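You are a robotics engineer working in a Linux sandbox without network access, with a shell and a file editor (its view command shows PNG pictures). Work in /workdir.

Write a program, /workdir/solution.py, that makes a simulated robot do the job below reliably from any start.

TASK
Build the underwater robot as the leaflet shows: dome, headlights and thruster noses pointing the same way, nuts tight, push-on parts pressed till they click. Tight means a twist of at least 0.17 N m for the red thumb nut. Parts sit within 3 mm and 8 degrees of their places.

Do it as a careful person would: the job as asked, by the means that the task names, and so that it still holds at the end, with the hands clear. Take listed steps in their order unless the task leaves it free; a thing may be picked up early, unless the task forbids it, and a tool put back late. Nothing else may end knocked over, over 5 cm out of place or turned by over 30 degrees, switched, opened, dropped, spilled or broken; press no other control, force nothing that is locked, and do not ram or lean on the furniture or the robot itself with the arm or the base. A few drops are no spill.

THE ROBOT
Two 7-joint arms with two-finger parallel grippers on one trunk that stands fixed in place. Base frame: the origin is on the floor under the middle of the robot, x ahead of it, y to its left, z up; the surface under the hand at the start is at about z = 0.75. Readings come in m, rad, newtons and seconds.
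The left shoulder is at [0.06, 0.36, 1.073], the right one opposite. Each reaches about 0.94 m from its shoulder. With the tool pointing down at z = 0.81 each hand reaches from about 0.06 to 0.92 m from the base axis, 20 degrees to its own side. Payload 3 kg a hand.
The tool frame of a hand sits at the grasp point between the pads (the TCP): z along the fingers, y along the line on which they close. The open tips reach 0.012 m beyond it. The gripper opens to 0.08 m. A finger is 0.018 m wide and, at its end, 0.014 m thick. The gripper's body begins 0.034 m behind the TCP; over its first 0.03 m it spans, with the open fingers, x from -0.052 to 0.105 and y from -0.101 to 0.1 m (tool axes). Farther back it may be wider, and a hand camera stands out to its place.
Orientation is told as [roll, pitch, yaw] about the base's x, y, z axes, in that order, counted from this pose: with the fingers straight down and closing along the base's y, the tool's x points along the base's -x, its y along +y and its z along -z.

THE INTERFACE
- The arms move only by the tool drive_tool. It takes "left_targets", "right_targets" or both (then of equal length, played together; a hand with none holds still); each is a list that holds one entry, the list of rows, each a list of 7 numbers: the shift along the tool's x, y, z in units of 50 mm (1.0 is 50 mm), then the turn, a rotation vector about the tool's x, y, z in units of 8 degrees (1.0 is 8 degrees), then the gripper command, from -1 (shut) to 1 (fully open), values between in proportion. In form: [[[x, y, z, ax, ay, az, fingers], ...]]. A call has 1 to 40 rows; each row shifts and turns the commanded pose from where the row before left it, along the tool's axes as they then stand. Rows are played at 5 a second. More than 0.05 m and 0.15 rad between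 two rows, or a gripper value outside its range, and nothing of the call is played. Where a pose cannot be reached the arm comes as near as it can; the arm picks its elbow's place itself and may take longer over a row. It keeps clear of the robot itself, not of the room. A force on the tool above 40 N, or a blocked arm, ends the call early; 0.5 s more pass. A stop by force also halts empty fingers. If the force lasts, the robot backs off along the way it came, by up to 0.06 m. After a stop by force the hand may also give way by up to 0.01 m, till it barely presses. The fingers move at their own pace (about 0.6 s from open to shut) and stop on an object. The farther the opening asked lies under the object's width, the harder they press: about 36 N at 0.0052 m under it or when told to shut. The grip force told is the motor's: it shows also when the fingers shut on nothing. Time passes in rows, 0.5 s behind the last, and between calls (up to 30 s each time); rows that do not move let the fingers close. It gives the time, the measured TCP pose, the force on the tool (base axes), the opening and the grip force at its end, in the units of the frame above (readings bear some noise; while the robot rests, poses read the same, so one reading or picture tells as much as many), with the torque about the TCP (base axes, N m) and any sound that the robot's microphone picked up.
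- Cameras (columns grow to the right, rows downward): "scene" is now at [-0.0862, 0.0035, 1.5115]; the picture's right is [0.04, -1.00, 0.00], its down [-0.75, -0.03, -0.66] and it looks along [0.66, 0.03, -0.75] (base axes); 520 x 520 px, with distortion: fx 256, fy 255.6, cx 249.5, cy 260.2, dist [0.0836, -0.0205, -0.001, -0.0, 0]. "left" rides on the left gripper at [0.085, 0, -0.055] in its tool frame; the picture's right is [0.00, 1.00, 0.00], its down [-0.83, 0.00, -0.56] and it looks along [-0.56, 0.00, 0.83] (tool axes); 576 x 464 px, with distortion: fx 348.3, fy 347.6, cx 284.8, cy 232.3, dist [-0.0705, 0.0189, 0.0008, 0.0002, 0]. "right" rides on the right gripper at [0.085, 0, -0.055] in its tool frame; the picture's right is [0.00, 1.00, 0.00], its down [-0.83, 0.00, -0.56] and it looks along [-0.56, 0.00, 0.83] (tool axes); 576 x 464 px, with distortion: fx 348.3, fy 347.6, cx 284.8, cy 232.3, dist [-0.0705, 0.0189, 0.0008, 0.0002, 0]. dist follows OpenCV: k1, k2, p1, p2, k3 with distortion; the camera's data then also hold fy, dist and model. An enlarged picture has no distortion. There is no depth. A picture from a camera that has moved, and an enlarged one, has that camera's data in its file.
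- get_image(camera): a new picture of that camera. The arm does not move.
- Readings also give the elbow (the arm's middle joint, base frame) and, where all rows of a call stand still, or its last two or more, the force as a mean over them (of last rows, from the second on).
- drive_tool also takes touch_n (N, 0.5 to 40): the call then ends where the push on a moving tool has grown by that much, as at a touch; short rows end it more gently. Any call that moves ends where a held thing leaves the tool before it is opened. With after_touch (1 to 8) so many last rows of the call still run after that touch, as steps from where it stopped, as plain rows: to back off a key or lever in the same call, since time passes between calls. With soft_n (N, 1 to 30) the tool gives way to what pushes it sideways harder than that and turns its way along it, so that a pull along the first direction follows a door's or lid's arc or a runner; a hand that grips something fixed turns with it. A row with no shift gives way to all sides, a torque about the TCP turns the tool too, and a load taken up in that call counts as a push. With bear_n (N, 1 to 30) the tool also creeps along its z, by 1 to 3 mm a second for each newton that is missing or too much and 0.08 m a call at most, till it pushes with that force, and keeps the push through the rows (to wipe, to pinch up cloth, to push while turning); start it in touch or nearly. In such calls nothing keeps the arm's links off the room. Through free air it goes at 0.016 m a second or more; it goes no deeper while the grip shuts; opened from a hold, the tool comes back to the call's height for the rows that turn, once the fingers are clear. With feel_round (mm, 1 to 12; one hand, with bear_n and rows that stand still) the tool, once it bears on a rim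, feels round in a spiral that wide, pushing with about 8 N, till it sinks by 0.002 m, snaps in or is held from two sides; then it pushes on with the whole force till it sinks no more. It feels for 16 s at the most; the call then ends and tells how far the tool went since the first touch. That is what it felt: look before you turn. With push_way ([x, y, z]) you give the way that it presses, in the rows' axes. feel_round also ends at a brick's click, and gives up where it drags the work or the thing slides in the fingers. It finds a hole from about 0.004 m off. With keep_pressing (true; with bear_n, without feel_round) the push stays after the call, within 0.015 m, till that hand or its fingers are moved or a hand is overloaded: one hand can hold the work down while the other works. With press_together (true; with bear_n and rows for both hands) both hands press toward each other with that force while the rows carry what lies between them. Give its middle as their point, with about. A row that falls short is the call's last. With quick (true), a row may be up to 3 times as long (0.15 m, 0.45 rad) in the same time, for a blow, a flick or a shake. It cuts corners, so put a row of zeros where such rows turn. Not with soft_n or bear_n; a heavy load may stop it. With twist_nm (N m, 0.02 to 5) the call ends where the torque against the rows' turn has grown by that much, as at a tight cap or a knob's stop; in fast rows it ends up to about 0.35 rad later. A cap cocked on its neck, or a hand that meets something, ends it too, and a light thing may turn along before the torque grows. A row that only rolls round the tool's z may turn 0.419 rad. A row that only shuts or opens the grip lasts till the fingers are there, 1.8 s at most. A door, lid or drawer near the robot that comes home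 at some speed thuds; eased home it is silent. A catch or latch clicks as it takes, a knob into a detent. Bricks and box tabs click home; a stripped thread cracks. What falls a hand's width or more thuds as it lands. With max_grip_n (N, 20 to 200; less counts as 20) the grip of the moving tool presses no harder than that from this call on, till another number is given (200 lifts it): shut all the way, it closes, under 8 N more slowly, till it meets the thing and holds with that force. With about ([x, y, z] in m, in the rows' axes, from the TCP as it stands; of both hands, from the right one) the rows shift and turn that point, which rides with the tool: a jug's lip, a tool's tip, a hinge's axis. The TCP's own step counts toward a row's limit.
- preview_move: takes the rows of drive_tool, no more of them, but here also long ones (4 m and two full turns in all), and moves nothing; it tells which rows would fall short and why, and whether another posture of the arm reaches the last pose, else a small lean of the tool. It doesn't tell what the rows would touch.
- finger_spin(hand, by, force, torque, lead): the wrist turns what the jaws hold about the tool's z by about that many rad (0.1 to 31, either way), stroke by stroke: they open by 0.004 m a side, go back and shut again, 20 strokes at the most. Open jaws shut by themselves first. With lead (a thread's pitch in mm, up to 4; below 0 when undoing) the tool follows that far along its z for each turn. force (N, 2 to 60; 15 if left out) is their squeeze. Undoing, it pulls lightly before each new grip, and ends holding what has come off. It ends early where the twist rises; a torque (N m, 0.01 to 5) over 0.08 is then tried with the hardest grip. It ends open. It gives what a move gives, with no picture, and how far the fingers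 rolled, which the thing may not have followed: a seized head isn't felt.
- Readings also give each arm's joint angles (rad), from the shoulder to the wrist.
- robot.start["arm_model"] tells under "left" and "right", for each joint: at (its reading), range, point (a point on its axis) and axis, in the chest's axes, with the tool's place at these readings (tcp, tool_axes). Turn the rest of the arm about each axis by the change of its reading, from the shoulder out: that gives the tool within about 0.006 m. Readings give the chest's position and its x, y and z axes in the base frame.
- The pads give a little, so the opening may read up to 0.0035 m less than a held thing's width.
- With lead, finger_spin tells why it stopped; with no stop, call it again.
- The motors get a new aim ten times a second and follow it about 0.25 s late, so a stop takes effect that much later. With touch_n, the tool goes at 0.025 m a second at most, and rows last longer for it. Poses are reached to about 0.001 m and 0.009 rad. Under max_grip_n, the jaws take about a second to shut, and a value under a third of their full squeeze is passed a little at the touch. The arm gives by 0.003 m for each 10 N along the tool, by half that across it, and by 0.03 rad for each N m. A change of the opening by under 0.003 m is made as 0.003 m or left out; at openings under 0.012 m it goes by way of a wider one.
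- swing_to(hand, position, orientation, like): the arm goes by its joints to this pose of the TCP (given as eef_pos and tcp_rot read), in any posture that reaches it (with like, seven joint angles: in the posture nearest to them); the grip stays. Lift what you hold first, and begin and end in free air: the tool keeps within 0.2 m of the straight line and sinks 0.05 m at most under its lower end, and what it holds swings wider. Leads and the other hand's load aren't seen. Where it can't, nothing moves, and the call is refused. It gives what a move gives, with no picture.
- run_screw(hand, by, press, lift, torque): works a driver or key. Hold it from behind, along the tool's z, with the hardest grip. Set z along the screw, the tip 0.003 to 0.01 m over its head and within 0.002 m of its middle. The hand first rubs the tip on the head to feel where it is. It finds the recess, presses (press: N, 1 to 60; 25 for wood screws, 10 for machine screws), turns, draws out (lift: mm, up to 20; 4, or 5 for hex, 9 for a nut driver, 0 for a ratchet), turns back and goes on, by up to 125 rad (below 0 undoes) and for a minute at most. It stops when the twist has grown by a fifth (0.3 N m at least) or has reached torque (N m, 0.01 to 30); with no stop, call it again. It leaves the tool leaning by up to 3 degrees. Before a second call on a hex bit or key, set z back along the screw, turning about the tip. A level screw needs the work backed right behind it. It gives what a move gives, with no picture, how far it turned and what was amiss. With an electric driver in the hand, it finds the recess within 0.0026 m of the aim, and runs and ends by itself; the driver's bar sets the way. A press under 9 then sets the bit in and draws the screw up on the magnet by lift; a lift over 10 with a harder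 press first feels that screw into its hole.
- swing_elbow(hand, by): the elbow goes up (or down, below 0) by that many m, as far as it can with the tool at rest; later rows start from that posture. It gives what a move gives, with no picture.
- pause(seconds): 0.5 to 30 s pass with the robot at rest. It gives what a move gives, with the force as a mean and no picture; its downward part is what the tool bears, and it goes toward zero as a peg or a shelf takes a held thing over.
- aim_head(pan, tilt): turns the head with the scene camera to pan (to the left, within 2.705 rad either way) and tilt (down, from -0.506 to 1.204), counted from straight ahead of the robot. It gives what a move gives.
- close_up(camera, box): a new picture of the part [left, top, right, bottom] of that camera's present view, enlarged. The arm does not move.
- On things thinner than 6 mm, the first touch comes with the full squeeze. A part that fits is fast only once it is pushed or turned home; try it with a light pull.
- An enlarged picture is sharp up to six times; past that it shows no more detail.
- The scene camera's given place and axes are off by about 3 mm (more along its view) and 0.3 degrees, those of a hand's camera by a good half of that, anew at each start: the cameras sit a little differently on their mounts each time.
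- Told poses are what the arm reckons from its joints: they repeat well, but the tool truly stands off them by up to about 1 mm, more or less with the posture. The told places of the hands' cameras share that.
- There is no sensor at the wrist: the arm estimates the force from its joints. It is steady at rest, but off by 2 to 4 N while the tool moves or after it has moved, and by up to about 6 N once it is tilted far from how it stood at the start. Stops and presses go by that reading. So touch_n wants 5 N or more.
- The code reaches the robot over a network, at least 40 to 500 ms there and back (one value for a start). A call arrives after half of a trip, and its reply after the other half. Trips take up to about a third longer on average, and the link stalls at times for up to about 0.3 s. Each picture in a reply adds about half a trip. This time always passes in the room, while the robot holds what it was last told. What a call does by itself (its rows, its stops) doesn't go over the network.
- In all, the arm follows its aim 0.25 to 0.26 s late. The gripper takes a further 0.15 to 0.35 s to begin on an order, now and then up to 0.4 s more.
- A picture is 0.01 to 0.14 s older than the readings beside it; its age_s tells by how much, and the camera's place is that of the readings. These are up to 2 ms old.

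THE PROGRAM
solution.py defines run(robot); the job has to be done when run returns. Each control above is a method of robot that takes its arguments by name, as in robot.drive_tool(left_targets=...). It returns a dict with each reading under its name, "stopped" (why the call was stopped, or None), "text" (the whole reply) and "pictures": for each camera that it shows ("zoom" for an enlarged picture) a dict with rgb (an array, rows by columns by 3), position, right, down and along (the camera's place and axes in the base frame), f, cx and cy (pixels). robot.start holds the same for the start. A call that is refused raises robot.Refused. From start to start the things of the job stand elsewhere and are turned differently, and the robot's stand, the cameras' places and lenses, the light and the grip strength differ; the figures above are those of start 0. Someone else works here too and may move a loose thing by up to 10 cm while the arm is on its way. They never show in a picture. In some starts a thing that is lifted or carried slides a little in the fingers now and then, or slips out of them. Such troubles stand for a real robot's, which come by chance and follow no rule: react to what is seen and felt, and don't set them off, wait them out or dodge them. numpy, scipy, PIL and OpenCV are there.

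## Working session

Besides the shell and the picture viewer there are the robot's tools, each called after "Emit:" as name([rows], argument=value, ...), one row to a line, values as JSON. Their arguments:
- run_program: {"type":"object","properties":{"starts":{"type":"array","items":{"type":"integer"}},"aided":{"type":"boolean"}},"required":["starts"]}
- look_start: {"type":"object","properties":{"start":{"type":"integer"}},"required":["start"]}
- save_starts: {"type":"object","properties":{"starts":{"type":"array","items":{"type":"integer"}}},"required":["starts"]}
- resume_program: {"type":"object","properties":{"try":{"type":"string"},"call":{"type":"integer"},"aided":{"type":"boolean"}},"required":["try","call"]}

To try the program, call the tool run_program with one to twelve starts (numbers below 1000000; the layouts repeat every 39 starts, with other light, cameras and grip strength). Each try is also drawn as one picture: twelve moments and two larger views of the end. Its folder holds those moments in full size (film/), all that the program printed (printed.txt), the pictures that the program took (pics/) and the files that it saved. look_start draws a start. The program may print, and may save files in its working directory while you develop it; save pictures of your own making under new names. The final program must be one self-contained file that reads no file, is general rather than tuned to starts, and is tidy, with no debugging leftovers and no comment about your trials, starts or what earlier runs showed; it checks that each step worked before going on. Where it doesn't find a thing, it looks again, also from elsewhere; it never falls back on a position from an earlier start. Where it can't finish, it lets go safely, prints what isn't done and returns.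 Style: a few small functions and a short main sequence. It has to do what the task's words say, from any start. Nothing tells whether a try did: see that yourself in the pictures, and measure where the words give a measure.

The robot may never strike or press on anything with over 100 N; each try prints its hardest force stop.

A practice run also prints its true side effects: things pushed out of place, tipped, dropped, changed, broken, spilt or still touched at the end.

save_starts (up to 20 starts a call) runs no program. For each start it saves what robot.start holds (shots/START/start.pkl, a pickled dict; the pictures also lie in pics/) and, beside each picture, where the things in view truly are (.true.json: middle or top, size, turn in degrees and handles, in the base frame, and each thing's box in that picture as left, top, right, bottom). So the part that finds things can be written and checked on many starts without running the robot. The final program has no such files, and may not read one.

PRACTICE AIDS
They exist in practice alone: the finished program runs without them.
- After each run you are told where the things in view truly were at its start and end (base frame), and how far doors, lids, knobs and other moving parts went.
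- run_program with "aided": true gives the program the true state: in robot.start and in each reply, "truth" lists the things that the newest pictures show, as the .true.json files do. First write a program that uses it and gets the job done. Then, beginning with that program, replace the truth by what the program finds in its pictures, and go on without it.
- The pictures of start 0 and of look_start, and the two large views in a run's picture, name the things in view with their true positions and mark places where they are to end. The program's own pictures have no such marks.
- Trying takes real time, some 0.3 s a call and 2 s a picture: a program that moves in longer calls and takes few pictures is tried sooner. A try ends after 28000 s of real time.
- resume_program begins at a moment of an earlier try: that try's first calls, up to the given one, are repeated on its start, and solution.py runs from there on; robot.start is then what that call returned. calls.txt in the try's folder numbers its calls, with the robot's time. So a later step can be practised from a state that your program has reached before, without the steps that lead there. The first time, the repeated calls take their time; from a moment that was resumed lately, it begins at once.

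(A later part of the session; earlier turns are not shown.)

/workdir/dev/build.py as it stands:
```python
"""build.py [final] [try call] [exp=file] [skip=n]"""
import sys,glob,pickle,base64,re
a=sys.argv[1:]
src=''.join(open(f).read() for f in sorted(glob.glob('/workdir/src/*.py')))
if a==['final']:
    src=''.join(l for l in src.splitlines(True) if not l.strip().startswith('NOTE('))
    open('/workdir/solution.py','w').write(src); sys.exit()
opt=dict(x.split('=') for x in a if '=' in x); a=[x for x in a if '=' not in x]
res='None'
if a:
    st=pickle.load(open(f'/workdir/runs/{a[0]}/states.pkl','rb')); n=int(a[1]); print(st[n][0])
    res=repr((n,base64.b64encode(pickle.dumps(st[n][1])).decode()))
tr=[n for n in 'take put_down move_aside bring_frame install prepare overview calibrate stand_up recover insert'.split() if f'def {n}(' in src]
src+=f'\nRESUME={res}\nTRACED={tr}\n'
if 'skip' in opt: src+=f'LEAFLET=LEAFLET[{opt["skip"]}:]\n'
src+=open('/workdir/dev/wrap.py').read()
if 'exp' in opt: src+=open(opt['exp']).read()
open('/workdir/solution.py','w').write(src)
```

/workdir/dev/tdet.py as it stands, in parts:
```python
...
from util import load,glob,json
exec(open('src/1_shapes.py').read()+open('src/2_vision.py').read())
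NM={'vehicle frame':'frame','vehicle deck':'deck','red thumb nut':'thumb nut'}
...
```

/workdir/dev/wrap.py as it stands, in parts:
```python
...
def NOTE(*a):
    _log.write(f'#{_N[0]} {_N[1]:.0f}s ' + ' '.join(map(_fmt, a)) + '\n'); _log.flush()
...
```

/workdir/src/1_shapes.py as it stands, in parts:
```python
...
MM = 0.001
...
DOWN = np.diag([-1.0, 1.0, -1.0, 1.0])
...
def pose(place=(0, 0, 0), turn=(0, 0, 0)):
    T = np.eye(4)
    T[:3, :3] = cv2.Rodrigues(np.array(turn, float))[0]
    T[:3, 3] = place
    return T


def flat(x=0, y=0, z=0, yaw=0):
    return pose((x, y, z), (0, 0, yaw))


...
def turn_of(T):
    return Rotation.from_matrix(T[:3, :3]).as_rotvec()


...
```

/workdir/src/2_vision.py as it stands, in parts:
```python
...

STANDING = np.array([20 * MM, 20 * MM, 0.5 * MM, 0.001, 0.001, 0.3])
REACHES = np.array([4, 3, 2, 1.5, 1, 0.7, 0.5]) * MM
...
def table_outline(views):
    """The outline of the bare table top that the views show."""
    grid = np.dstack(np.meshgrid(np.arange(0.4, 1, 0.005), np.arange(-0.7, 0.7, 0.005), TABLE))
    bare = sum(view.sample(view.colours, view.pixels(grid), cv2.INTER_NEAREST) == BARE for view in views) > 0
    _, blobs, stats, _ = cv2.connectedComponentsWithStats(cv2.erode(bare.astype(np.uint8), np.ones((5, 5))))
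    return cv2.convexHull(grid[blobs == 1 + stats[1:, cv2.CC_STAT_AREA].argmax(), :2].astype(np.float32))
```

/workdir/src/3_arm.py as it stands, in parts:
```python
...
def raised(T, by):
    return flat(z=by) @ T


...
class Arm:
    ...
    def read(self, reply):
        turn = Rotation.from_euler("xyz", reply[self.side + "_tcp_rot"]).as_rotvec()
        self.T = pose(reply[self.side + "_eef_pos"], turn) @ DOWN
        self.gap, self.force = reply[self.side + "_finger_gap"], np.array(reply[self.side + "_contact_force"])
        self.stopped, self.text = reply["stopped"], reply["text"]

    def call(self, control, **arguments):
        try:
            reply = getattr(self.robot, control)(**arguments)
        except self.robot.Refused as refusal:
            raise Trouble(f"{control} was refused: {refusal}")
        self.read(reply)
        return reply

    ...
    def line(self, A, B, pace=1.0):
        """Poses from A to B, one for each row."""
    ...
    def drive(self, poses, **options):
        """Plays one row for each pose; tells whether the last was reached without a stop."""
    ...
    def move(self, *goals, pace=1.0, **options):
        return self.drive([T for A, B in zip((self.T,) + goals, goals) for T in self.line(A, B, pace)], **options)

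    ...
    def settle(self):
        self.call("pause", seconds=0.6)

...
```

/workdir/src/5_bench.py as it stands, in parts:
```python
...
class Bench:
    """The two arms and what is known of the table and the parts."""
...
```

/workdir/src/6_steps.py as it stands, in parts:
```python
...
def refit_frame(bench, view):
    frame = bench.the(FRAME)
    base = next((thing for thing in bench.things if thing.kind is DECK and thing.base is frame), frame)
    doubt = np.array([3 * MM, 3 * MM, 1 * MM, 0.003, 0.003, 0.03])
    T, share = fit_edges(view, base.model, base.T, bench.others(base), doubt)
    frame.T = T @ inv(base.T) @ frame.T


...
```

```bash
cd /workdir; cat runs/010_start2/log.txt | cut -c1-220; tail -3 runs/010_start2/calls.txt
```

```text
#0 0s > overview
#1 3s    . drive_tool {'left_targets': 13} [429.80 450.40 1080.00] [0.00 0.00 0.00] gap 80.10 F [0.90 0.10 -0.30]  
#2 10s    . drive_tool {'right_targets': 33} [701.00 -19.30 1076.90] [0.23 34.21 179.79] gap 80.10 F [2.10 2.60 -1.30]  
#3 12s    . pause {'seconds': 0.6} [701.00 -19.40 1076.90] [0.11 34.21 179.79] gap 80.10 F [1.90 2.70 -1.30]  
#4 12s    look right
#5 14s    . drive_tool {'right_targets': 9} [700.80 -240.50 1076.10] [0.00 34.09 -179.91] gap 80.10 F [2.50 3.10 -0.70]  
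#6 16s    . pause {'seconds': 0.6} [700.80 -240.30 1076.10] [0.11 34.09 -179.91] gap 80.10 F [2.40 3.10 -0.70]  
#7 16s    look right
#8 23s    . drive_tool {'right_targets': 32} [430.20 -450.70 1079.00] [0.11 0.00 0.23] gap 80.10 F [1.70 0.70 -1.00]  
#9 30s    . drive_tool {'left_targets': 32} [700.30 169.50 1077.50] [-0.11 34.09 179.91] gap 80.10 F [0.20 1.20 -0.30]  
#10 31s    . pause {'seconds': 0.6} [700.20 169.50 1077.60] [0.00 34.09 180.02] gap 80.10 F [0.10 1.30 -0.30]  
#11 31s    look left
#12 34s    . drive_tool {'left_targets': 9} [700.70 381.10 1076.40] [0.00 34.09 180.02] gap 80.10 F [-0.90 1.00 1.50]  
#13 35s    . pause {'seconds': 0.6} [700.80 380.80 1076.40] [-0.11 34.09 180.02] gap 80.10 F [-0.90 1.00 1.50]  
#14 35s    look left
#14 35s > calibrate
#15 66s    . drive_tool {'left_targets': 23} [662.20 129.80 940.90] [0.29 -0.11 -97.52] gap 80.10 F [1.10 0.20 0.90]  
#16 67s    . pause {'seconds': 0.6} [661.80 129.40 940.90] [0.29 -0.11 -97.52] gap 80.10 F [1.10 0.40 0.80]  
#17 67s    look left
#18 71s    . drive_tool {'left_targets': 15} [663.50 129.10 939.60] [0.11 0.11 -17.42] gap 80.10 F [0.80 -0.20 0.70]  
#19 72s    . pause {'seconds': 0.6} [663.50 129.10 939.80] [0.11 0.11 -17.42] gap 80.10 F [0.70 -0.10 0.90]  
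#20 72s    look left
#21 76s    . drive_tool {'left_targets': 15} [663.50 128.70 940.40] [0.11 0.52 63.31] gap 80.10 F [-0.60 -0.10 0.10]  
#22 78s    . pause {'seconds': 0.6} [663.50 128.80 940.40] [0.11 0.52 63.31] gap 80.10 F [-0.30 -0.20 0.10]  
#23 78s    look left
#23 78s mount [-0.28 2.13 -3.02] [-1.53 -0.77 -0.34] [751.71 96.65 751.21] -90.96
#23 78s > calibrate
#24 82s    . drive_tool {'left_targets': 16} [429.80 450.00 1080.70] [0.52 -0.40 -0.11] gap 80.10 F [-0.30 0.50 0.60]  
#25 87s    . drive_tool {'right_targets': 20} [646.50 26.50 940.50] [0.11 0.17 97.23] gap 80.10 F [0.60 0.70 -1.00]  
#26 88s    . pause {'seconds': 0.6} [646.50 26.50 940.80] [0.11 0.11 97.23] gap 80.10 F [0.40 1.00 -0.60]  
#27 88s    look right
#28 92s    . drive_tool {'right_targets': 15} [645.70 27.30 940.70] [0.29 0.00 17.19] gap 80.10 F [1.00 1.20 -0.70]  
#29 94s    . pause {'seconds': 0.6} [645.70 27.30 940.70] [0.29 0.00 17.30] gap 80.10 F [0.90 1.20 -0.80]  
#30 94s    look right
#31 97s    . drive_tool {'right_targets': 15} [645.30 26.30 939.80] [0.00 -0.11 -63.31] gap 80.10 F [0.20 0.40 -0.80]  
#32 99s    . pause {'seconds': 0.6} [645.30 26.10 939.30] [-0.11 -0.11 -63.20] gap 80.10 F [0.50 0.60 -1.10]  
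#33 99s    look right
#33 99s mount [-0.07 -1.39 -0.05] [-0.62 0.89 0.49] [752.20 95.11 751.28] -91.15
#33 99s frame [752.28 95.05 795.78] -91.15
#33 99s deck [839.01 392.22 765.93] -106.67
#33 99s pressure hull [887.95 -67.78 778.08] -68.84
#33 99s propeller guard [610.61 184.63 763.33] 84.39
#33 99s propeller guard [619.98 84.89 763.21] 111.72
#33 99s float [642.44 256.76 765.17] -2.45
#33 99s float [621.61 459.66 765.15] 89.28
#33 99s float [670.19 335.08 765.36] 12.97
#33 99s float [694.71 403.69 765.66] -1.38
#33 99s thruster [830.74 -193.17 773.94] -96.82
#33 99s thruster [775.00 -108.85 774.03] -116.03
#33 99s battery pack [789.42 -326.08 767.60] 73.61
#33 99s beacon [891.85 -205.11 774.96] 10.80
#33 99s thumb nut [657.22 -149.84 757.52] -5.25
#33 99s thumb nut [631.69 -87.94 757.59] 1.53
#33 99s propeller [665.18 -216.03 759.53] 36.53
#33 99s propeller [595.77 -228.90 759.53] 25.89
#33 99s headlight [585.26 -285.96 768.26] -81.07
#33 99s headlight [719.61 -174.10 768.73] -69.93
#33 99s ballast weight [770.00 -169.04 763.82] 10.32
#33 99s ballast weight [716.91 -53.92 763.92] -19.43
#33 99s [1.00 0.56 0.93 0.67 0.61 0.67 0.55 0.52 0.55 0.13 0.55 -0.38 0.63 -0.50 0.75 -0.51 1.00 -0.51]
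#33 99s cpu 27.73
31 97.4 s drive_tool
32 98.6 s pause
33 98.8 s get_image
```

```bash
cd /workdir; python3 - <<'E'
s=open('src/2_vision.py').read()
s=s.replace("STANDING = np.array([20 * MM, 20 * MM, 0.5 * MM, 0.001, 0.001, 0.3])","STANDING = np.array([20 * MM, 20 * MM, 1e-6, 1e-6, 1e-6, 0.3])")
s=s.replace("np.arange(-0.7, 0.7, 0.005)","np.arange(-0.55, 0.55, 0.005)")
open('src/2_vision.py','w').write(s)
s=open('src/6_steps.py').read()
s=s.replace("doubt = np.array([3 * MM, 3 * MM, 1 * MM, 0.003, 0.003, 0.03])","doubt = np.array([3 * MM, 3 * MM, 1 * MM, 1e-6, 1e-6, 0.03])")
open('src/6_steps.py','w').write(s)
E
python3 dev/build.py
```

```text
(no output)
```

Emit:
run_program(starts=[2])

```text
start 2: the program ran to its end; ended at 388 s after 195 calls; force stops 0; side effects: none; picture: runs/011_start2/film.png
truly, at the start (base frame, m): vehicle frame middle [0.752, 0.096, 0.794], turned -91.0 degrees; pressure hull middle [0.889, -0.068, 0.779], turned -69.0 degrees; vehicle deck middle [0.838, 0.392, 0.767], turned -107.0 degrees; ballast weight middle [0.719, -0.055, 0.764], turned -76.0 degrees; ballast weight middle [0.772, -0.17, 0.764], turned -96.0 degrees; battery pack middle [0.791, -0.326, 0.768], turned -106.0 degrees; thruster middle [0.775, -0.109, 0.774], turned -115.0 degrees; headlight middle [0.72, -0.174, 0.769], turned -70.0 degrees; red thumb nut middle [0.634, -0.089, 0.757], turned -97.0 degrees; propeller middle [0.665, -0.221, 0.759], turned -83.0 degrees; propeller guard middle [0.609, 0.184, 0.764], turned -96.0 degrees; float middle [0.641, 0.256, 0.766], turned -92.0 degrees; float middle [0.669, 0.334, 0.766], turned -77.0 degrees; thruster middle [0.831, -0.194, 0.774], turned -97.0 degrees; headlight middle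 [0.587, -0.287, 0.769], turned -83.0 degrees; red thumb nut middle [0.659, -0.15, 0.757], turned -93.0 degrees
truly, at the end (base frame, m): vehicle frame middle [0.649, 0.007, 0.794], turned -90.0 degrees; pressure hull middle [0.889, -0.068, 0.779], turned -69.0 degrees; vehicle deck middle [0.838, 0.392, 0.767], turned -107.0 degrees; ballast weight middle [0.695, -0.015, 0.778], turned -9.0 degrees; ballast weight middle [0.604, -0.015, 0.778], turned -167.0 degrees; battery pack middle [0.649, 0.087, 0.786], turned -90.0 degrees; thruster middle [0.776, -0.111, 0.774], turned -121.0 degrees; headlight middle [0.604, -0.07, 0.788], turned -91.0 degrees; red thumb nut middle [0.601, -0.171, 0.757], turned -98.0 degrees; propeller middle [0.665, -0.221, 0.759], turned -83.0 degrees; propeller guard middle [0.609, 0.184, 0.764], turned -96.0 degrees; float middle [0.641, 0.256, 0.766], turned -92.0 degrees; float middle [0.669, 0.334, 0.766], turned -77.0 degrees; thruster middle [0.79, -0.075, 0.771], turned -176.0 degrees; headlight middle [0.692, -0.068, 0.79], turned -90.0 degrees; red thumb nut middle [0.659, -0.15, 0.757], turned -93.0 degrees
^^^^^^^^^^^^^^^^^^^^^^^^^^^^^^^^^^^^^
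  File "solution.py", line 965, in line_up
    travel(bench, arm, raised(base.T @ seat, height) @ inv(thing.seat))
    ~~~~~~^^^^^^^^^^^^^^^^^^^^^^^^^^^^^^^^^^^^^^^^^^^^^^^^^^^^^^^^^^^^^
  File "solution.py", line 752, in travel
    fly(bench, arm, goal)
    ~~~^^^^^^^^^^^^^^^^^^
  File "solution.py", line 766, in fly
    raise Trouble(f"the {arm.side} arm was stopped on its way: {arm.stopped}")
<run_path>.Trouble: the right arm was stopped on its way: stopped in row 11 (right hand): the held thing left the tool; the commanded pose is now the measured one
```

```bash
cd /workdir; grep -v '   \. ' runs/011_start2/log.txt | grep -v '   look' | cut -c1-200 | head -150
```

```text
#0 0s > overview
#14 35s > prepare
#14 35s > calibrate
#23 79s > calibrate
#33 100s > move_aside propeller guard@[620.50 85.22 750.00]111.90
#33 100s > take propeller guard@[620.50 85.22 750.00]111.90 left cost 0.1 tilt 0 rank 0 to [590.00 330.00 750.00]
#37 114s    seen propeller guard [608.99 185.45 750.00] moved [-2.15 0.67 -0.00] -0.31 score 0.88
#37 114s    seen propeller guard [618.57 85.43 750.00] moved [-1.93 0.21 -0.00] -0.07 score 0.91
#40 120s > put_down propeller guard@[618.57 85.43 750.00]111.83 left cost 0.1 tilt 0 rank 0 to [590.00 330.00 750.00]
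#43 124s    fit propeller guard moved [0.18 -1.26 -0.29] [-0.80 0.74 0.85] share 0.86
#49 132s    seen propeller guard [589.95 330.22 750.00] moved [-0.05 0.22 -0.00] -0.69 score 0.92
#49 132s > prepare
#49 132s > move_aside thumb nut@[632.40 -87.74 750.00]-1.67
#49 132s > take thumb nut@[632.40 -87.74 750.00]-1.67 left cost 0.0 tilt 0 rank 0 to [600.00 -170.00 750.00]
#52 139s    seen thumb nut [632.80 -88.22 750.00] moved [0.40 -0.48 0.00] 0.03 score 0.90
#55 144s > put_down thumb nut@[632.80 -88.22 750.00]-1.64 left cost 0.0 tilt 0 rank 0 to [600.00 -170.00 750.00]
#58 147s    fit thumb nut moved [-0.36 0.22 0.11] [-1.18 0.01 0.00] share 0.99
#64 155s    seen thumb nut [600.32 -169.82 750.00] moved [0.32 0.18 0.00] -2.55 score 0.89
#64 155s    seen thumb nut [659.20 -149.11 750.00] moved [2.29 0.61 0.00] -0.39 score 0.91
#64 155s > prepare
#64 155s > move_aside ballast weight@[718.59 -54.01 750.00]-12.53
#64 155s > take ballast weight@[718.59 -54.01 750.00]-12.53 right cost 1.1 tilt 0 rank 0 to [730.00 -230.00 750.00]
#68 170s    seen ballast weight [719.42 -55.04 750.00] moved [0.82 -1.03 0.00] -6.90 score 0.92
#71 174s > put_down ballast weight@[719.42 -55.04 750.00]-19.43 right cost 1.1 tilt 0 rank 0 to [730.00 -230.00 750.00]
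#74 178s    fit ballast weight moved [0.55 -1.17 0.24] [-0.14 -0.48 0.03] share 0.85
#80 186s    seen ballast weight [729.44 -230.02 750.00] moved [-0.56 -0.02 0.00] -3.36 score 0.93
#80 186s    seen ballast weight [772.89 -170.32 750.00] moved [2.82 -1.47 0.00] 3.58 score 0.90
#80 186s > prepare
#80 186s > bring_frame
#80 186s > take frame@[752.29 95.11 750.00]-91.17 left cost 0.0 tilt 0 rank 0 to [650.00 10.00 750.00]
#84 196s    seen frame [751.80 96.53 750.00] moved [-0.49 1.42 0.00] 0.21 score 0.83
#93 211s    seen frame [650.57 10.50 750.38] moved [0.18 0.90 0.00] 0.65 score 0.83
#93 211s > prepare
#93 211s > install ballast weight[22.00 45.00]
#93 211s > take ballast weight@[729.44 -230.02 750.00]-15.89 right cost 1.5 tilt 0 rank 0 to [695.88 -10.83 763.43]
#97 224s    seen ballast weight [729.68 -229.75 750.00] moved [0.25 0.27 0.00] 1.44 score 0.94
#100 229s > insert ballast weight@[729.68 -229.75 750.00]-14.45 frame@[650.57 10.50 750.38]-89.21 ballast weight[22.00 45.00]
#103 234s    fit frame moved [2.12 -0.03 -0.29] [0.00 -0.00 0.41] share 0.74
#103 234s    fit ballast weight moved [0.40 0.00 0.69] [1.34 -0.37 0.00] share 1.00
#106 236s    fit frame moved [0.17 -0.09 -0.11] [0.00 -0.00 0.02] share 0.74
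#106 236s    fit ballast weight moved [0.16 -0.07 0.01] [0.07 -0.03 -0.02] share 0.98
#109 242s insert ballast weight left 1.47 off [0.55 -0.11 1.47]
#114 247s    fit frame moved [-1.01 0.92 0.51] [-0.00 0.00 -0.53] share 0.78
#114 247s    fit ballast weight moved [-0.66 -0.59 1.42] [0.64 -0.26 0.01] share 0.86
#114 247s verify ballast weight [-0.66 -0.59 1.42] [0.64 -0.26 0.01] 0.86
#114 247s > install ballast weight[22.00 -45.00]
#114 247s > take ballast weight@[772.89 -170.32 750.00]13.34 right cost 2.6 tilt 0 rank 0 to [606.66 -13.24 763.63]
#117 252s    seen ballast weight [772.50 -169.74 750.00] moved [-0.39 0.58 0.00] -2.13 score 0.93
#120 257s > insert ballast weight@[772.50 -169.74 750.00]11.21 frame@[651.38 9.23 750.49]-89.32 ballast weight[22.00 -45.00]
#123 262s    fit frame moved [0.92 0.46 -0.46] [-0.00 0.00 -0.45] share 0.72
#123 262s    fit ballast weight moved [0.34 1.59 0.02] [0.97 0.53 0.01] share 0.96
#126 268s insert ballast weight left 0.93 off [-0.28 0.29 0.93]
#131 273s    fit frame moved [-0.29 -0.70 0.66] [0.00 -0.00 0.34] share 0.70
#131 273s    fit ballast weight moved [0.81 -0.00 1.13] [0.55 0.34 -0.02] share 0.89
#131 273s verify ballast weight [0.81 -0.00 1.13] [0.55 0.34 -0.02] 0.89
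#131 273s > install battery pack[-81.00 0.00]
#131 273s > take battery pack@[789.34 -326.11 750.00]73.81 right cost 0.7 tilt 0 rank 1 to [650.36 89.65 763.34]
#134 278s    seen battery pack [791.71 -326.72 750.00] moved [2.37 -0.60 0.00] -0.32 score 0.95
#137 283s > insert battery pack@[791.71 -326.72 750.00]73.49 frame@[651.15 8.60 750.70]-89.43 battery pack[-81.00 0.00]
#140 289s    fit frame moved [-0.70 0.35 -0.84] [-0.00 0.00 -0.04] share 0.82
#140 289s    fit battery pack moved [-1.42 0.35 0.45] [-0.53 0.04 -0.21] share 0.91
#143 291s    fit frame moved [-0.07 -0.20 -0.27] [-0.00 0.00 -0.00] share 0.84
#143 291s    fit battery pack moved [0.35 0.35 0.09] [-0.10 0.01 -0.16] share 0.91
#146 295s insert battery pack left 10.21 off [-0.16 0.61 10.21]
#147 305s felt 6.30
#152 310s    fit frame moved [2.75 -0.39 0.72] [-0.00 0.00 -0.25] share 0.84
#152 310s    fit battery pack moved [-0.02 -0.35 5.81] [-0.48 -0.46 0.22] share 0.84
#152 310s verify battery pack [-0.02 -0.35 5.81] [-0.48 -0.46 0.22] 0.84
#152 310s > install headlight[76.00 45.00]
#152 310s > take headlight@[585.27 -284.47 750.00]-81.06 right cost 0.8 tilt 0 rank 0 to [696.30 -69.11 763.61]
#155 316s    seen headlight [587.83 -285.88 750.00] moved [2.55 -1.40 -0.00] -1.94 score 0.70
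#158 321s > insert headlight@[587.83 -285.88 750.00]-83.00 frame@[650.92 6.61 750.32]-89.72 headlight[76.00 45.00]
#161 325s    fit frame moved [-0.25 1.10 0.02] [0.00 -0.00 0.12] share 0.74
#161 325s    fit headlight moved [0.82 -0.13 0.33] [0.01 -0.18 -0.03] share 0.97
#164 330s insert headlight left 7.30 off [0.36 0.01 7.30]
#165 335s felt 6.72
#170 340s    fit frame moved [-0.52 -2.03 -0.01] [-0.00 0.00 -0.51] share 0.84
#170 340s    fit headlight moved [-0.99 0.84 -0.58] [-0.06 0.69 -0.04] share 0.51
#170 340s verify headlight [-0.99 0.84 -0.58] [-0.06 0.69 -0.04] 0.51
#170 340s > install headlight[76.00 -45.00]
#170 340s > take headlight@[720.66 -173.65 750.00]-70.44 right cost 0.8 tilt 0 rank 0 to [604.84 -68.48 763.70]
#173 344s    seen headlight [720.52 -173.55 750.00] moved [-0.14 0.09 -0.00] 0.36 score 0.77
#176 349s > insert headlight@[720.52 -173.55 750.00]-70.08 frame@[649.99 7.37 750.33]-90.12 headlight[76.00 -45.00]
#179 353s    fit frame moved [0.58 0.02 -0.70] [-0.00 0.00 -0.15] share 0.79
#179 353s    fit headlight moved [0.05 0.20 0.23] [0.01 -0.13 -0.30] share 0.96
#182 358s insert headlight left 7.13 off [0.69 -0.17 7.13]
#183 369s felt 5.34
#188 374s    fit frame moved [0.80 -0.14 0.49] [-0.00 0.00 -0.12] share 0.83
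#188 374s    fit headlight moved [-0.43 0.09 -0.90] [0.01 0.94 1.07] share 0.45
#188 374s verify headlight [-0.43 0.09 -0.90] [0.01 0.94 1.07] 0.45
#188 374s > install thruster[-76.00 45.00]
#188 374s > take thruster@[832.18 -190.67 750.00]-96.69 right cost 5.2 tilt 0 rank 0 to [695.38 81.74 762.75]
#191 380s    seen thruster [832.10 -190.58 750.00] moved [-0.08 0.09 -0.00] 0.43 score 0.89
#191 380s    seen thruster [777.85 -106.20 750.00] moved [1.37 -0.19 -0.00] 1.51 score 0.95
#194 385s > insert thruster@[832.10 -190.58 750.00]-96.26 frame@[649.86 5.99 750.12]-90.39 thruster[-76.00 45.00]
#195 388s TROUBLE the right arm was stopped on its way: stopped in row 11 (right hand): the held thing left the tool; the commanded pose is now the measured one
#195 388s Traceback (most recent call last):
  File "solution.py", line 1141, in run
    try: (EXPERIMENT if 'EXPERIMENT' in globals() else _run)(robot)
         ~~~~~~~~~~~~~~~~~~~~~~~~~~~~~~~~~~~~~~~~~~~~~~~~~~~^^^^^^^
  File "solution.py", line 1059, in run
    achieve(bench, install, seat)
    ~~~~~~~^^^^^^^^^^^^^^^^^^^^^^
  File "solution.py", line 1046, in achieve
    if step(bench, *arguments):
       ~~~~^^^^^^^^^^^^^^^^^^^
  File "solution.py", line 1111, in g
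    NOTE('>', name, *[x for x in d if x]); return f(*a, **k)
                                                  ~^^^^^^^^^
  File "solution.py", line 1023, in install
    insert(bench, move.arm, thing, base, seat, T)
    ~~~~~~^^^^^^^^^^^^^^^^^^^^^^^^^^^^^^^^^^^^^^^
  File "solution.py", line 1111, in g
    NOTE('>', name, *[x for x in d if x]); return f(*a, **k)
                                                  ~^^^^^^^^^
  File "solution.py", line 983, in insert
    line_up(bench, arm, thing, base, T, seat.depth + 10 * MM)
    ~~~~~~~^^^^^^^^^^^^^^^^^^^^^^^^^^^^^^^^^^^^^^^^^^^^^^^^^^
  File "solution.py", line 965, in line_up
    travel(bench, arm, raised(base.T @ seat, height) @ inv(thing.seat))
    ~~~~~~^^^^^^^^^^^^^^^^^^^^^^^^^^^^^^^^^^^^^^^^^^^^^^^^^^^^^^^^^^^^^
  File "solution.py", line 752, in travel
    fly(bench, arm, goal)
    ~~~^^^^^^^^^^^^^^^^^^
  File "solution.py", line 766, in fly
    raise Trouble(f"the {arm.side} arm was stopped on its way: {arm.stopped}")
<run_path>.Trouble: the right arm was stopped on its way: stopped in row 11 (right hand): the held thing left the tool; the commanded pose is now the measured one

#195 388s cpu 46.52
```

```bash
cd /workdir; awk -F'[# ]' '($2>=84 && $2<=114) || ($2>=143 && $2<=151) || ($2>=162 && $2<=167) || ($2>=180 && $2<=184) || ($2>=189 && $2<=195)' runs/011_start2/log.txt | grep '   \. ' | sed 's/drive_tool//; s/_targets//' | cut -c1-420
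```

```text
#85 198s    .  {'left': 2} [702.40 125.40 848.10] [0.11 0.29 -75.97] gap 21.60 F [-0.70 0.40 0.80]  
#86 200s    .  {'left': 1, 'touch_n': 8} [702.50 125.80 813.40] [0.11 -0.29 -76.09] gap 21.60 F [-0.40 -0.50 -0.10]  
#87 201s    .  {'left': 1} [702.30 125.60 813.00] [0.11 -0.29 -76.09] gap 12.80 F [-2.30 -0.80 2.40]  
#88 206s    .  {'left': 22} [600.40 38.00 813.30] [0.00 -0.52 -75.00] gap 12.80 F [1.70 -0.80 -2.30]  
#89 208s    .  {'left': 1} [600.40 38.00 813.50] [0.00 -0.29 -75.00] gap 17.80 F [0.60 -0.60 0.40]  
#90 209s    .  {'left': 3} [600.60 38.00 833.20] [0.00 -0.29 -75.00] gap 17.80 F [-1.00 -0.70 -0.90]  
#91 210s    .  {'left': 1} [600.10 38.00 862.80] [0.00 -0.29 -75.00] gap 17.80 F [0.60 -0.50 -0.70]  
#92 211s    . pause {'seconds': 0.6} [600.30 38.10 862.90] [-0.11 -0.29 -75.00] gap 17.80 F [0.70 -0.50 -0.30]  
#94 218s    .  {'left': 18} [429.40 450.00 1080.70] [0.23 0.00 0.06] gap 17.80 F [0.90 0.40 0.40]  
#95 223s    .  {'right': 18} [731.40 -231.40 826.50] [-0.11 0.23 58.79] gap 32.30 F [0.20 1.60 0.40]  
#96 224s    . pause {'seconds': 0.6} [731.20 -231.20 825.90] [-0.11 0.23 58.79] gap 32.30 F [0.80 1.50 -0.70]  
#98 226s    .  {'right': 2} [728.90 -230.00 810.80] [0.11 0.00 60.68] gap 32.30 F [1.20 0.00 -0.10]  
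#99 228s    .  {'right': 1, 'touch_n': 8} [730.20 -229.50 776.30] [0.11 -0.11 60.68] gap 32.30 F [0.50 -0.30 -1.40]  
#100 229s    .  {'right': 1} [730.20 -229.60 776.40] [0.00 -0.11 60.68] gap 23.30 F [0.70 -0.50 -0.70]  
#101 232s    .  {'right': 15} [696.70 -9.70 808.90] [-0.11 0.23 120.61] gap 23.30 F [0.40 0.40 -1.40]  
#102 234s    . pause {'seconds': 0.6} [696.30 -9.60 808.50] [0.00 0.23 120.61] gap 23.30 F [0.60 0.70 -1.60]  
#104 235s    .  {'right': 1} [695.80 -12.10 807.90] [0.00 1.49 121.47] gap 23.30 F [-0.20 1.60 -1.80]  
#105 236s    . pause {'seconds': 0.6} [695.90 -12.40 807.80] [0.11 1.60 121.47] gap 23.30 F [0.00 1.60 -1.60]  
#107 238s    .  {'right': 2} [694.50 -11.20 801.10] [0.40 1.43 121.58] gap 23.30 F [0.80 1.20 -1.30]  
#108 239s    . pause {'seconds': 0.6} [694.70 -11.20 800.90] [0.52 1.43 121.52] gap 23.30 F [1.30 1.30 -1.30]  
#109 242s    .  {'right': 10, 'touch_n': 8} [695.80 -11.70 790.20] [0.11 1.32 121.24] gap 23.30 F [1.00 1.60 0.50] STOP stopped in row 10 (right hand): the force on the tool changed by as much as was asked; the commanded pose now lies on the row's line, as far along as the tool got stopped in row 10 (right hand): the force on the tool changed by as much as was asked; the commanded pose now lies on the row's line, as 
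#110 243s    .  {'right': 1} [696.00 -12.70 790.30] [0.11 1.32 121.24] gap 28.40 F [0.40 1.40 0.10]  
#111 245s    .  {'right': 3} [695.40 -11.70 810.00] [0.11 1.32 121.24] gap 28.40 F [0.70 0.00 -2.10]  
#112 246s    .  {'right': 1} [695.20 -11.70 840.30] [0.06 1.32 121.12] gap 28.40 F [1.00 1.30 -0.40]  
#113 247s    . pause {'seconds': 0.6} [695.10 -11.40 840.10] [0.11 1.32 121.18] gap 28.40 F [0.80 1.10 -0.50]  
#144 293s    .  {'right': 2} [651.30 90.60 805.00] [-0.29 1.32 0.40] gap 41.80 F [0.40 0.90 -1.20]  
#145 294s    . pause {'seconds': 0.6} [651.10 90.80 804.60] [-0.29 1.32 0.40] gap 41.80 F [0.30 1.00 -1.20]  
#146 295s    .  {'right': 10, 'touch_n': 8} [650.50 91.00 803.00] [-0.29 1.32 0.40] gap 41.80 F [-0.10 1.10 -0.50] STOP stopped in row 3 (right hand): the force on the tool changed by as much as was asked; the commanded pose now lies on the row's line, as far along as the tool got stopped in row 3 (right hand): the force on the tool changed by as much as was asked; the commanded pose now lies on the row's line, as fa
#147 305s    .  {'right': 1, 'bear_n': 10, 'feel_round': 3} [650.80 88.60 799.10] [0.17 0.40 0.29] gap 41.80 F [0.70 1.40 0.20] STOP stopped in row 1 (right hand): it sank and bears again, or is held from two sides; the commanded pose is now the measured one the right tool went since the first touch: [0.0002, -0.0026, -0.0018] | stopped in row 1 (right hand): it sank and bears again, or is held from two sides; the co
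#148 307s    .  {'right': 1} [650.80 88.60 799.10] [0.17 0.40 0.29] gap 46.60 F [1.30 1.00 -0.10]  
#149 308s    .  {'right': 3} [651.50 88.80 819.50] [0.17 0.40 0.29] gap 46.60 F [0.20 -0.10 -1.50]  
#150 309s    .  {'right': 1} [651.60 89.00 849.40] [0.17 0.29 0.29] gap 46.60 F [1.50 1.00 -0.50]  
#151 310s    . pause {'seconds': 0.6} [651.70 89.00 849.30] [0.23 0.40 0.29] gap 46.60 F [1.60 0.40 -1.10]  
#162 327s    .  {'right': 2} [696.50 -67.50 806.70] [-0.17 -0.11 90.30] gap 20.90 F [0.50 0.90 -0.80]  
#163 328s    . pause {'seconds': 0.6} [696.60 -67.70 806.30] [-0.17 -0.11 90.30] gap 20.90 F [1.00 1.10 -1.00]  
#164 330s    .  {'right': 9, 'touch_n': 8} [697.00 -67.60 802.10] [0.40 0.00 90.30] gap 20.90 F [-0.90 0.50 0.50] STOP stopped in row 7 (right hand): the force on the tool changed by as much as was asked; the commanded pose now lies on the row's line, as far along as the tool got stopped in row 7 (right hand): the force on the tool changed by as much as was asked; the commanded pose now lies on the row's line, as far
#165 335s    .  {'right': 1, 'bear_n': 10, 'feel_round': 3} [694.10 -67.80 801.50] [-0.29 0.40 90.07] gap 20.90 F [2.10 -0.30 2.90] STOP stopped in row 1 (right hand): it sank and bears again, or is held from two sides; the commanded pose is now the measured one the right tool went since the first touch: [-0.003, 0.0, 0.0002] | stopped in row 1 (right hand): it sank and bears again, or is held from two sides; the com
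#166 337s    .  {'right': 1} [693.70 -67.70 801.00] [-0.23 0.40 90.07] gap 25.70 F [1.60 0.60 0.50]  
#167 338s    .  {'right': 3} [693.70 -67.60 820.70] [-0.23 0.40 90.07] gap 25.70 F [0.50 0.00 -0.90]  
#180 355s    .  {'right': 2} [604.50 -67.90 805.50] [0.40 0.29 90.01] gap 20.70 F [1.60 0.30 -0.60]  
#181 356s    . pause {'seconds': 0.6} [604.50 -67.80 805.60] [0.40 0.29 90.01] gap 20.70 F [1.70 0.20 -0.70]  
#182 358s    .  {'right': 10, 'touch_n': 8} [604.20 -68.20 800.90] [0.40 0.40 89.38] gap 20.70 F [0.90 0.30 0.90] STOP stopped in row 8 (right hand): the force on the tool changed by as much as was asked; the commanded pose now lies on the row's line, as far along as the tool got stopped in row 8 (right hand): the force on the tool changed by as much as was asked; the commanded pose now lies on the row's line, as far
#183 369s    .  {'right': 1, 'bear_n': 10, 'feel_round': 3} [603.60 -67.60 799.10] [0.40 0.80 89.09] gap 20.70 F [4.70 1.30 0.10] STOP stopped in row 1 (right hand): it sank and bears again, or is held from two sides; the commanded pose is now the measured one the right tool went since the first touch: [-0.0007, 0.0004, -0.0015] | stopped in row 1 (right hand): it sank and bears again, or is held from two sides; the 
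#184 370s    .  {'right': 1} [602.50 -68.00 797.60] [0.80 0.92 89.09] gap 25.70 F [1.00 -1.20 0.40]  
#189 378s    .  {'right': 17} [832.60 -190.80 852.40] [0.11 -0.34 -6.59] gap 33.70 F [1.30 1.80 1.10]  
#190 380s    . pause {'seconds': 0.6} [832.50 -190.80 852.20] [0.11 -0.34 -6.59] gap 33.70 F [1.40 1.70 0.20]  
#192 381s    .  {'right': 2} [831.70 -190.80 836.30] [-0.11 0.11 -6.59] gap 33.70 F [0.80 1.20 -0.40]  
#193 383s    .  {'right': 1, 'touch_n': 8} [832.00 -190.60 800.60] [-0.11 0.23 -6.13] gap 33.70 F [0.80 -0.50 -1.00]  
#194 385s    .  {'right': 1} [832.00 -190.70 800.70] [-0.11 0.23 -6.13] gap 25.50 F [0.70 -0.70 -0.80]  
#195 388s    .  {'right': 14} [697.50 75.80 904.20] [-0.52 0.17 -0.57] gap 0.00 F [0.40 0.30 -0.20] STOP stopped in row 11 (right hand): the held thing left the tool; the commanded pose is now the measured one stopped in row 11 (right hand): the held thing left the tool; the commanded pose is now the measured one
```

View /workdir/runs/011_start2/film.png

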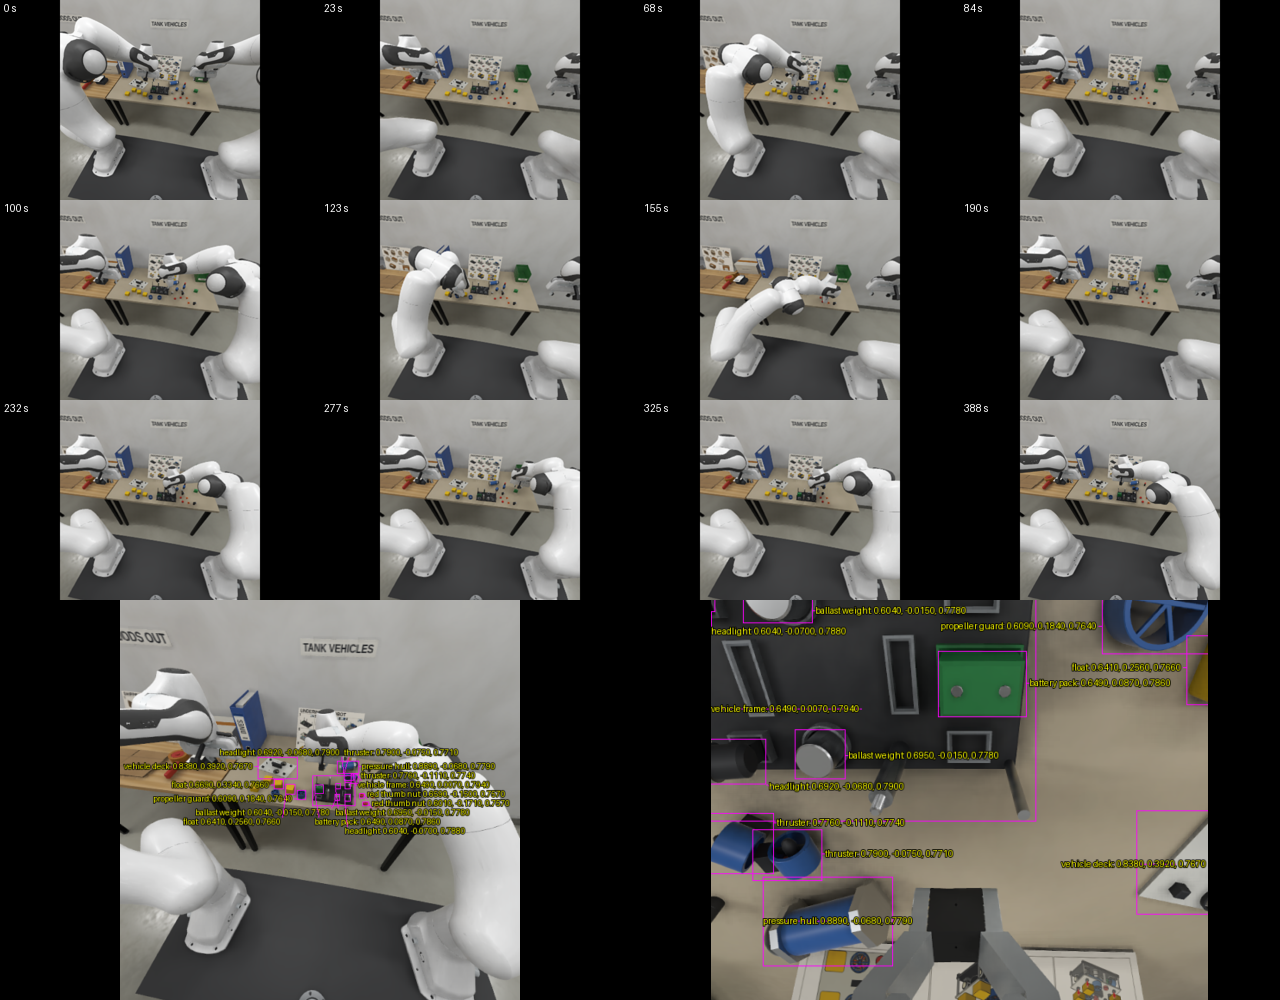

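```bash
cd /workdir; cat > /tmp/e1.py <<'E'
def EXPERIMENT(robot):
    b=Bench(robot); a=b.arms[0]
    b.arms[1].move(b.arms[1].home)
    aim=[a.T.copy()]
    def go(T,tag,pace=1,extra=0):
        ps=a.line(aim[0],T,pace)+[T]*extra; a.T=aim[0]; a.drive(ps); aim[0]=T
        e1=(a.T-T)[:3,3]/MM; a.settle()
        NOTE('R',tag,'end',e1,'rest',(a.T-T)[:3,3]/MM,turn_of(a.T@inv(T))*1000,'F',a.force)
    T=flat(0.69,0.0,0.95,1.57)@DOWN
    go(T,'far')
    a.call('pause',seconds=3); NOTE('R 3s',(a.T-T)[:3,3]/MM)
    go(T,'still',extra=5)
    for k in range(4): go(raised(aim[0],-3*MM),'down3')
    for d in ([.5,0,0],[.5,0,0],[.5,0,0],[-.5,0,0],[-.5,0,0],[-.5,0,0],[0,.5,0],[0,.5,0],[0,.5,0],[0,-.5,0],[0,-.5,0],[0,-.5,0]):
        go(pose(np.array(d)*MM)@aim[0],str(d))
    for d in ([0,0,-10],[0,0,-10],[0,0,10],[0,0,10],[10,0,0],[0,0,-10],[0,10,0],[0,0,-10],[-10,-10,0],[0,0,-10],[0,0,-10]):
        go(pose(np.array(d)*MM)@aim[0],str(d),pace=0.05)
    for d in ([100,-200,0],[0,0,-40],[-100,200,40],[0,0,-40],[-100,0,40],[0,0,-40]):
        go(pose(np.array(d)*MM)@aim[0],str(d))
E
python3 dev/build.py exp=/tmp/e1.py
```

```text
(no output)
```

Emit:
run_program(starts=[2])

```text
start 2: the program ran to its end; ended at 95 s after 72 calls; force stops 0; side effects: none; picture: runs/012_start2/film.png
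truly, at the start (base frame, m): vehicle frame middle [0.752, 0.096, 0.794], turned -91.0 degrees; pressure hull middle [0.889, -0.068, 0.779], turned -69.0 degrees; vehicle deck middle [0.838, 0.392, 0.767], turned -107.0 degrees; ballast weight middle [0.719, -0.055, 0.764], turned -76.0 degrees; ballast weight middle [0.772, -0.17, 0.764], turned -96.0 degrees; battery pack middle [0.791, -0.326, 0.768], turned -106.0 degrees; thruster middle [0.775, -0.109, 0.774], turned -115.0 degrees; headlight middle [0.72, -0.174, 0.769], turned -70.0 degrees; red thumb nut middle [0.634, -0.089, 0.757], turned -97.0 degrees; propeller middle [0.665, -0.221, 0.759], turned -83.0 degrees; propeller guard middle [0.609, 0.184, 0.764], turned -96.0 degrees; float middle [0.641, 0.256, 0.766], turned -92.0 degrees; float middle [0.669, 0.334, 0.766], turned -77.0 degrees; thruster middle [0.831, -0.194, 0.774], turned -97.0 degrees; headlight middle [0.587, -0.287, 0.769], turned -83.0 degrees; red thumb nut middle [0.659, -0.15, 0.757], turned -93.0 degrees
truly, at the end (base frame, m): vehicle frame middle [0.752, 0.096, 0.794], turned -91.0 degrees; pressure hull middle [0.889, -0.068, 0.779], turned -69.0 degrees; vehicle deck middle [0.838, 0.392, 0.767], turned -107.0 degrees; ballast weight middle [0.719, -0.055, 0.764], turned -76.0 degrees; ballast weight middle [0.772, -0.17, 0.764], turned -96.0 degrees; battery pack middle [0.791, -0.326, 0.768], turned -106.0 degrees; thruster middle [0.775, -0.109, 0.774], turned -115.0 degrees; headlight middle [0.72, -0.174, 0.769], turned -70.0 degrees; red thumb nut middle [0.634, -0.089, 0.757], turned -97.0 degrees; propeller middle [0.665, -0.221, 0.759], turned -83.0 degrees; propeller guard middle [0.609, 0.184, 0.764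], turned -96.0 degrees; float middle [0.641, 0.256, 0.766], turned -92.0 degrees; float middle [0.669, 0.334, 0.766], turned -77.0 degrees; thruster middle [0.831, -0.194, 0.774], turned -97.0 degrees; headlight middle [0.587, -0.287, 0.769], turned -83.0 degrees; red thumb nut middle [0.659, -0.15, 0.757], turned -93.0 degrees
```

```bash
cd /workdir; grep ' R ' runs/012_start2/log.txt | cut -d' ' -f4-
```

```text
far end [1.00 -0.10 1.10] rest [0.70 -0.10 0.40] [0.00 0.00 -7.00] F [0.20 1.20 -0.80]
3s [0.70 -0.10 0.50]
still end [0.70 -0.10 0.50] rest [0.70 -0.10 0.50] [0.00 0.00 -7.00] F [0.10 1.20 -0.90]
down3 end [0.50 0.20 0.10] rest [0.60 0.20 0.30] [0.00 0.00 -7.00] F [0.80 1.70 -0.60]
down3 end [0.60 0.10 0.20] rest [0.70 0.10 0.40] [0.00 0.00 -7.00] F [0.90 0.00 0.70]
down3 end [0.40 0.00 0.20] rest [0.50 0.00 0.40] [0.00 0.00 -7.00] F [0.40 0.80 0.40]
down3 end [0.50 0.20 0.20] rest [0.60 0.10 0.30] [0.00 0.00 -7.00] F [1.10 1.50 0.00]
[0.5, 0, 0] end [0.10 0.10 0.30] rest [0.10 0.10 0.30] [0.00 0.00 -7.00] F [1.10 1.50 -0.10]
[0.5, 0, 0] end [0.80 0.40 0.20] rest [0.80 0.40 0.30] [0.00 0.00 -7.00] F [0.70 1.60 0.40]
[0.5, 0, 0] end [0.30 0.40 0.30] rest [0.30 0.40 0.30] [0.00 0.00 -7.00] F [0.70 1.60 0.40]
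[-0.5, 0, 0] end [0.80 0.40 0.30] rest [0.80 0.40 0.30] [0.00 0.00 -7.00] F [0.80 1.70 0.40]
[-0.5, 0, 0] end [1.30 0.40 0.30] rest [1.30 0.40 0.30] [0.00 0.00 -7.00] F [0.80 1.80 0.30]
[-0.5, 0, 0] end [0.70 0.10 0.40] rest [0.70 0.10 0.30] [0.00 0.00 -7.00] F [1.30 1.30 0.10]
[0, 0.5, 0] end [0.50 0.70 0.30] rest [0.50 0.70 0.20] [0.00 0.00 -7.00] F [1.50 0.70 -0.40]
[0, 0.5, 0] end [0.50 0.20 0.20] rest [0.50 0.20 0.20] [0.00 0.00 -7.00] F [1.30 0.80 -0.40]
[0, 0.5, 0] end [0.50 -0.30 0.20] rest [0.50 -0.30 0.20] [0.00 0.00 -7.00] F [1.40 0.70 -0.50]
[0, -0.5, 0] end [0.50 0.20 0.20] rest [0.50 0.20 0.20] [0.00 0.00 -7.00] F [1.40 0.60 -0.50]
[0, -0.5, 0] end [0.50 0.70 0.20] rest [0.50 0.70 0.20] [0.00 0.00 -7.00] F [1.40 0.70 -0.50]
[0, -0.5, 0] end [0.60 0.30 0.00] rest [0.60 0.30 0.10] [0.00 0.00 -7.00] F [1.00 0.70 -0.10]
[0, 0, -10] end [0.80 0.20 0.20] rest [0.80 0.20 0.30] [0.00 0.00 -7.00] F [1.40 0.70 -0.50]
[0, 0, -10] end [0.80 0.40 0.00] rest [0.90 0.40 0.30] [0.00 0.00 -7.00] F [1.00 -0.30 -0.30]
[0, 0, 10] end [0.70 0.40 0.00] rest [0.70 0.40 -0.20] [0.00 0.00 -7.00] F [-0.40 0.70 -1.10]
[0, 0, 10] end [0.50 0.40 0.00] rest [0.50 0.50 -0.10] [0.00 0.00 -7.00] F [0.20 0.40 0.10]
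[10, 0, 0] end [0.80 0.60 0.00] rest [0.80 0.60 0.30] [0.00 0.00 -7.00] F [-0.50 0.80 -0.20]
[0, 0, -10] end [0.80 0.30 0.50] rest [0.80 0.30 0.70] [0.00 0.00 -7.00] F [1.50 0.50 0.10]
[0, 10, 0] end [0.10 0.50 0.00] rest [0.30 0.30 0.30] [0.00 0.00 -7.00] F [0.50 0.30 -1.10]
[0, 0, -10] end [0.20 0.40 0.10] rest [0.20 0.40 0.30] [0.00 0.00 -7.00] F [0.70 0.80 -0.80]
[-10, -10, 0] end [0.80 1.00 0.50] rest [0.80 1.10 0.30] [0.00 0.00 -7.00] F [1.00 0.50 -0.60]
[0, 0, -10] end [1.20 0.80 0.40] rest [1.20 0.90 0.60] [0.00 0.00 -7.00] F [1.30 0.80 -0.30]
[0, 0, -10] end [1.00 0.70 -0.20] rest [1.00 0.70 0.00] [0.00 0.00 -7.00] F [0.30 -0.10 -0.30]
[100, -200, 0] end [0.00 0.20 0.90] rest [0.00 0.40 1.00] [-0.00 -2.00 -3.00] F [0.60 2.10 -1.60]
[0, 0, -40] end [0.60 0.60 0.40] rest [0.50 0.30 0.50] [-0.00 -2.00 -3.00] F [0.90 0.10 -1.00]
[-100, 200, 40] end [0.90 -1.00 0.40] rest [0.40 -0.40 0.50] [0.00 0.00 -3.00] F [0.30 1.30 -1.20]
[0, 0, -40] end [0.60 0.30 0.20] rest [0.60 0.30 0.20] [0.00 0.00 -3.00] F [0.60 1.50 -0.20]
[-100, 0, 40] end [0.70 0.60 0.40] rest [0.90 0.80 0.20] [0.00 0.00 -3.00] F [1.40 0.90 -0.30]
[0, 0, -40] end [0.70 0.30 0.50] rest [0.70 0.40 0.60] [0.00 0.00 -3.00] F [1.10 0.50 -0.60]
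```

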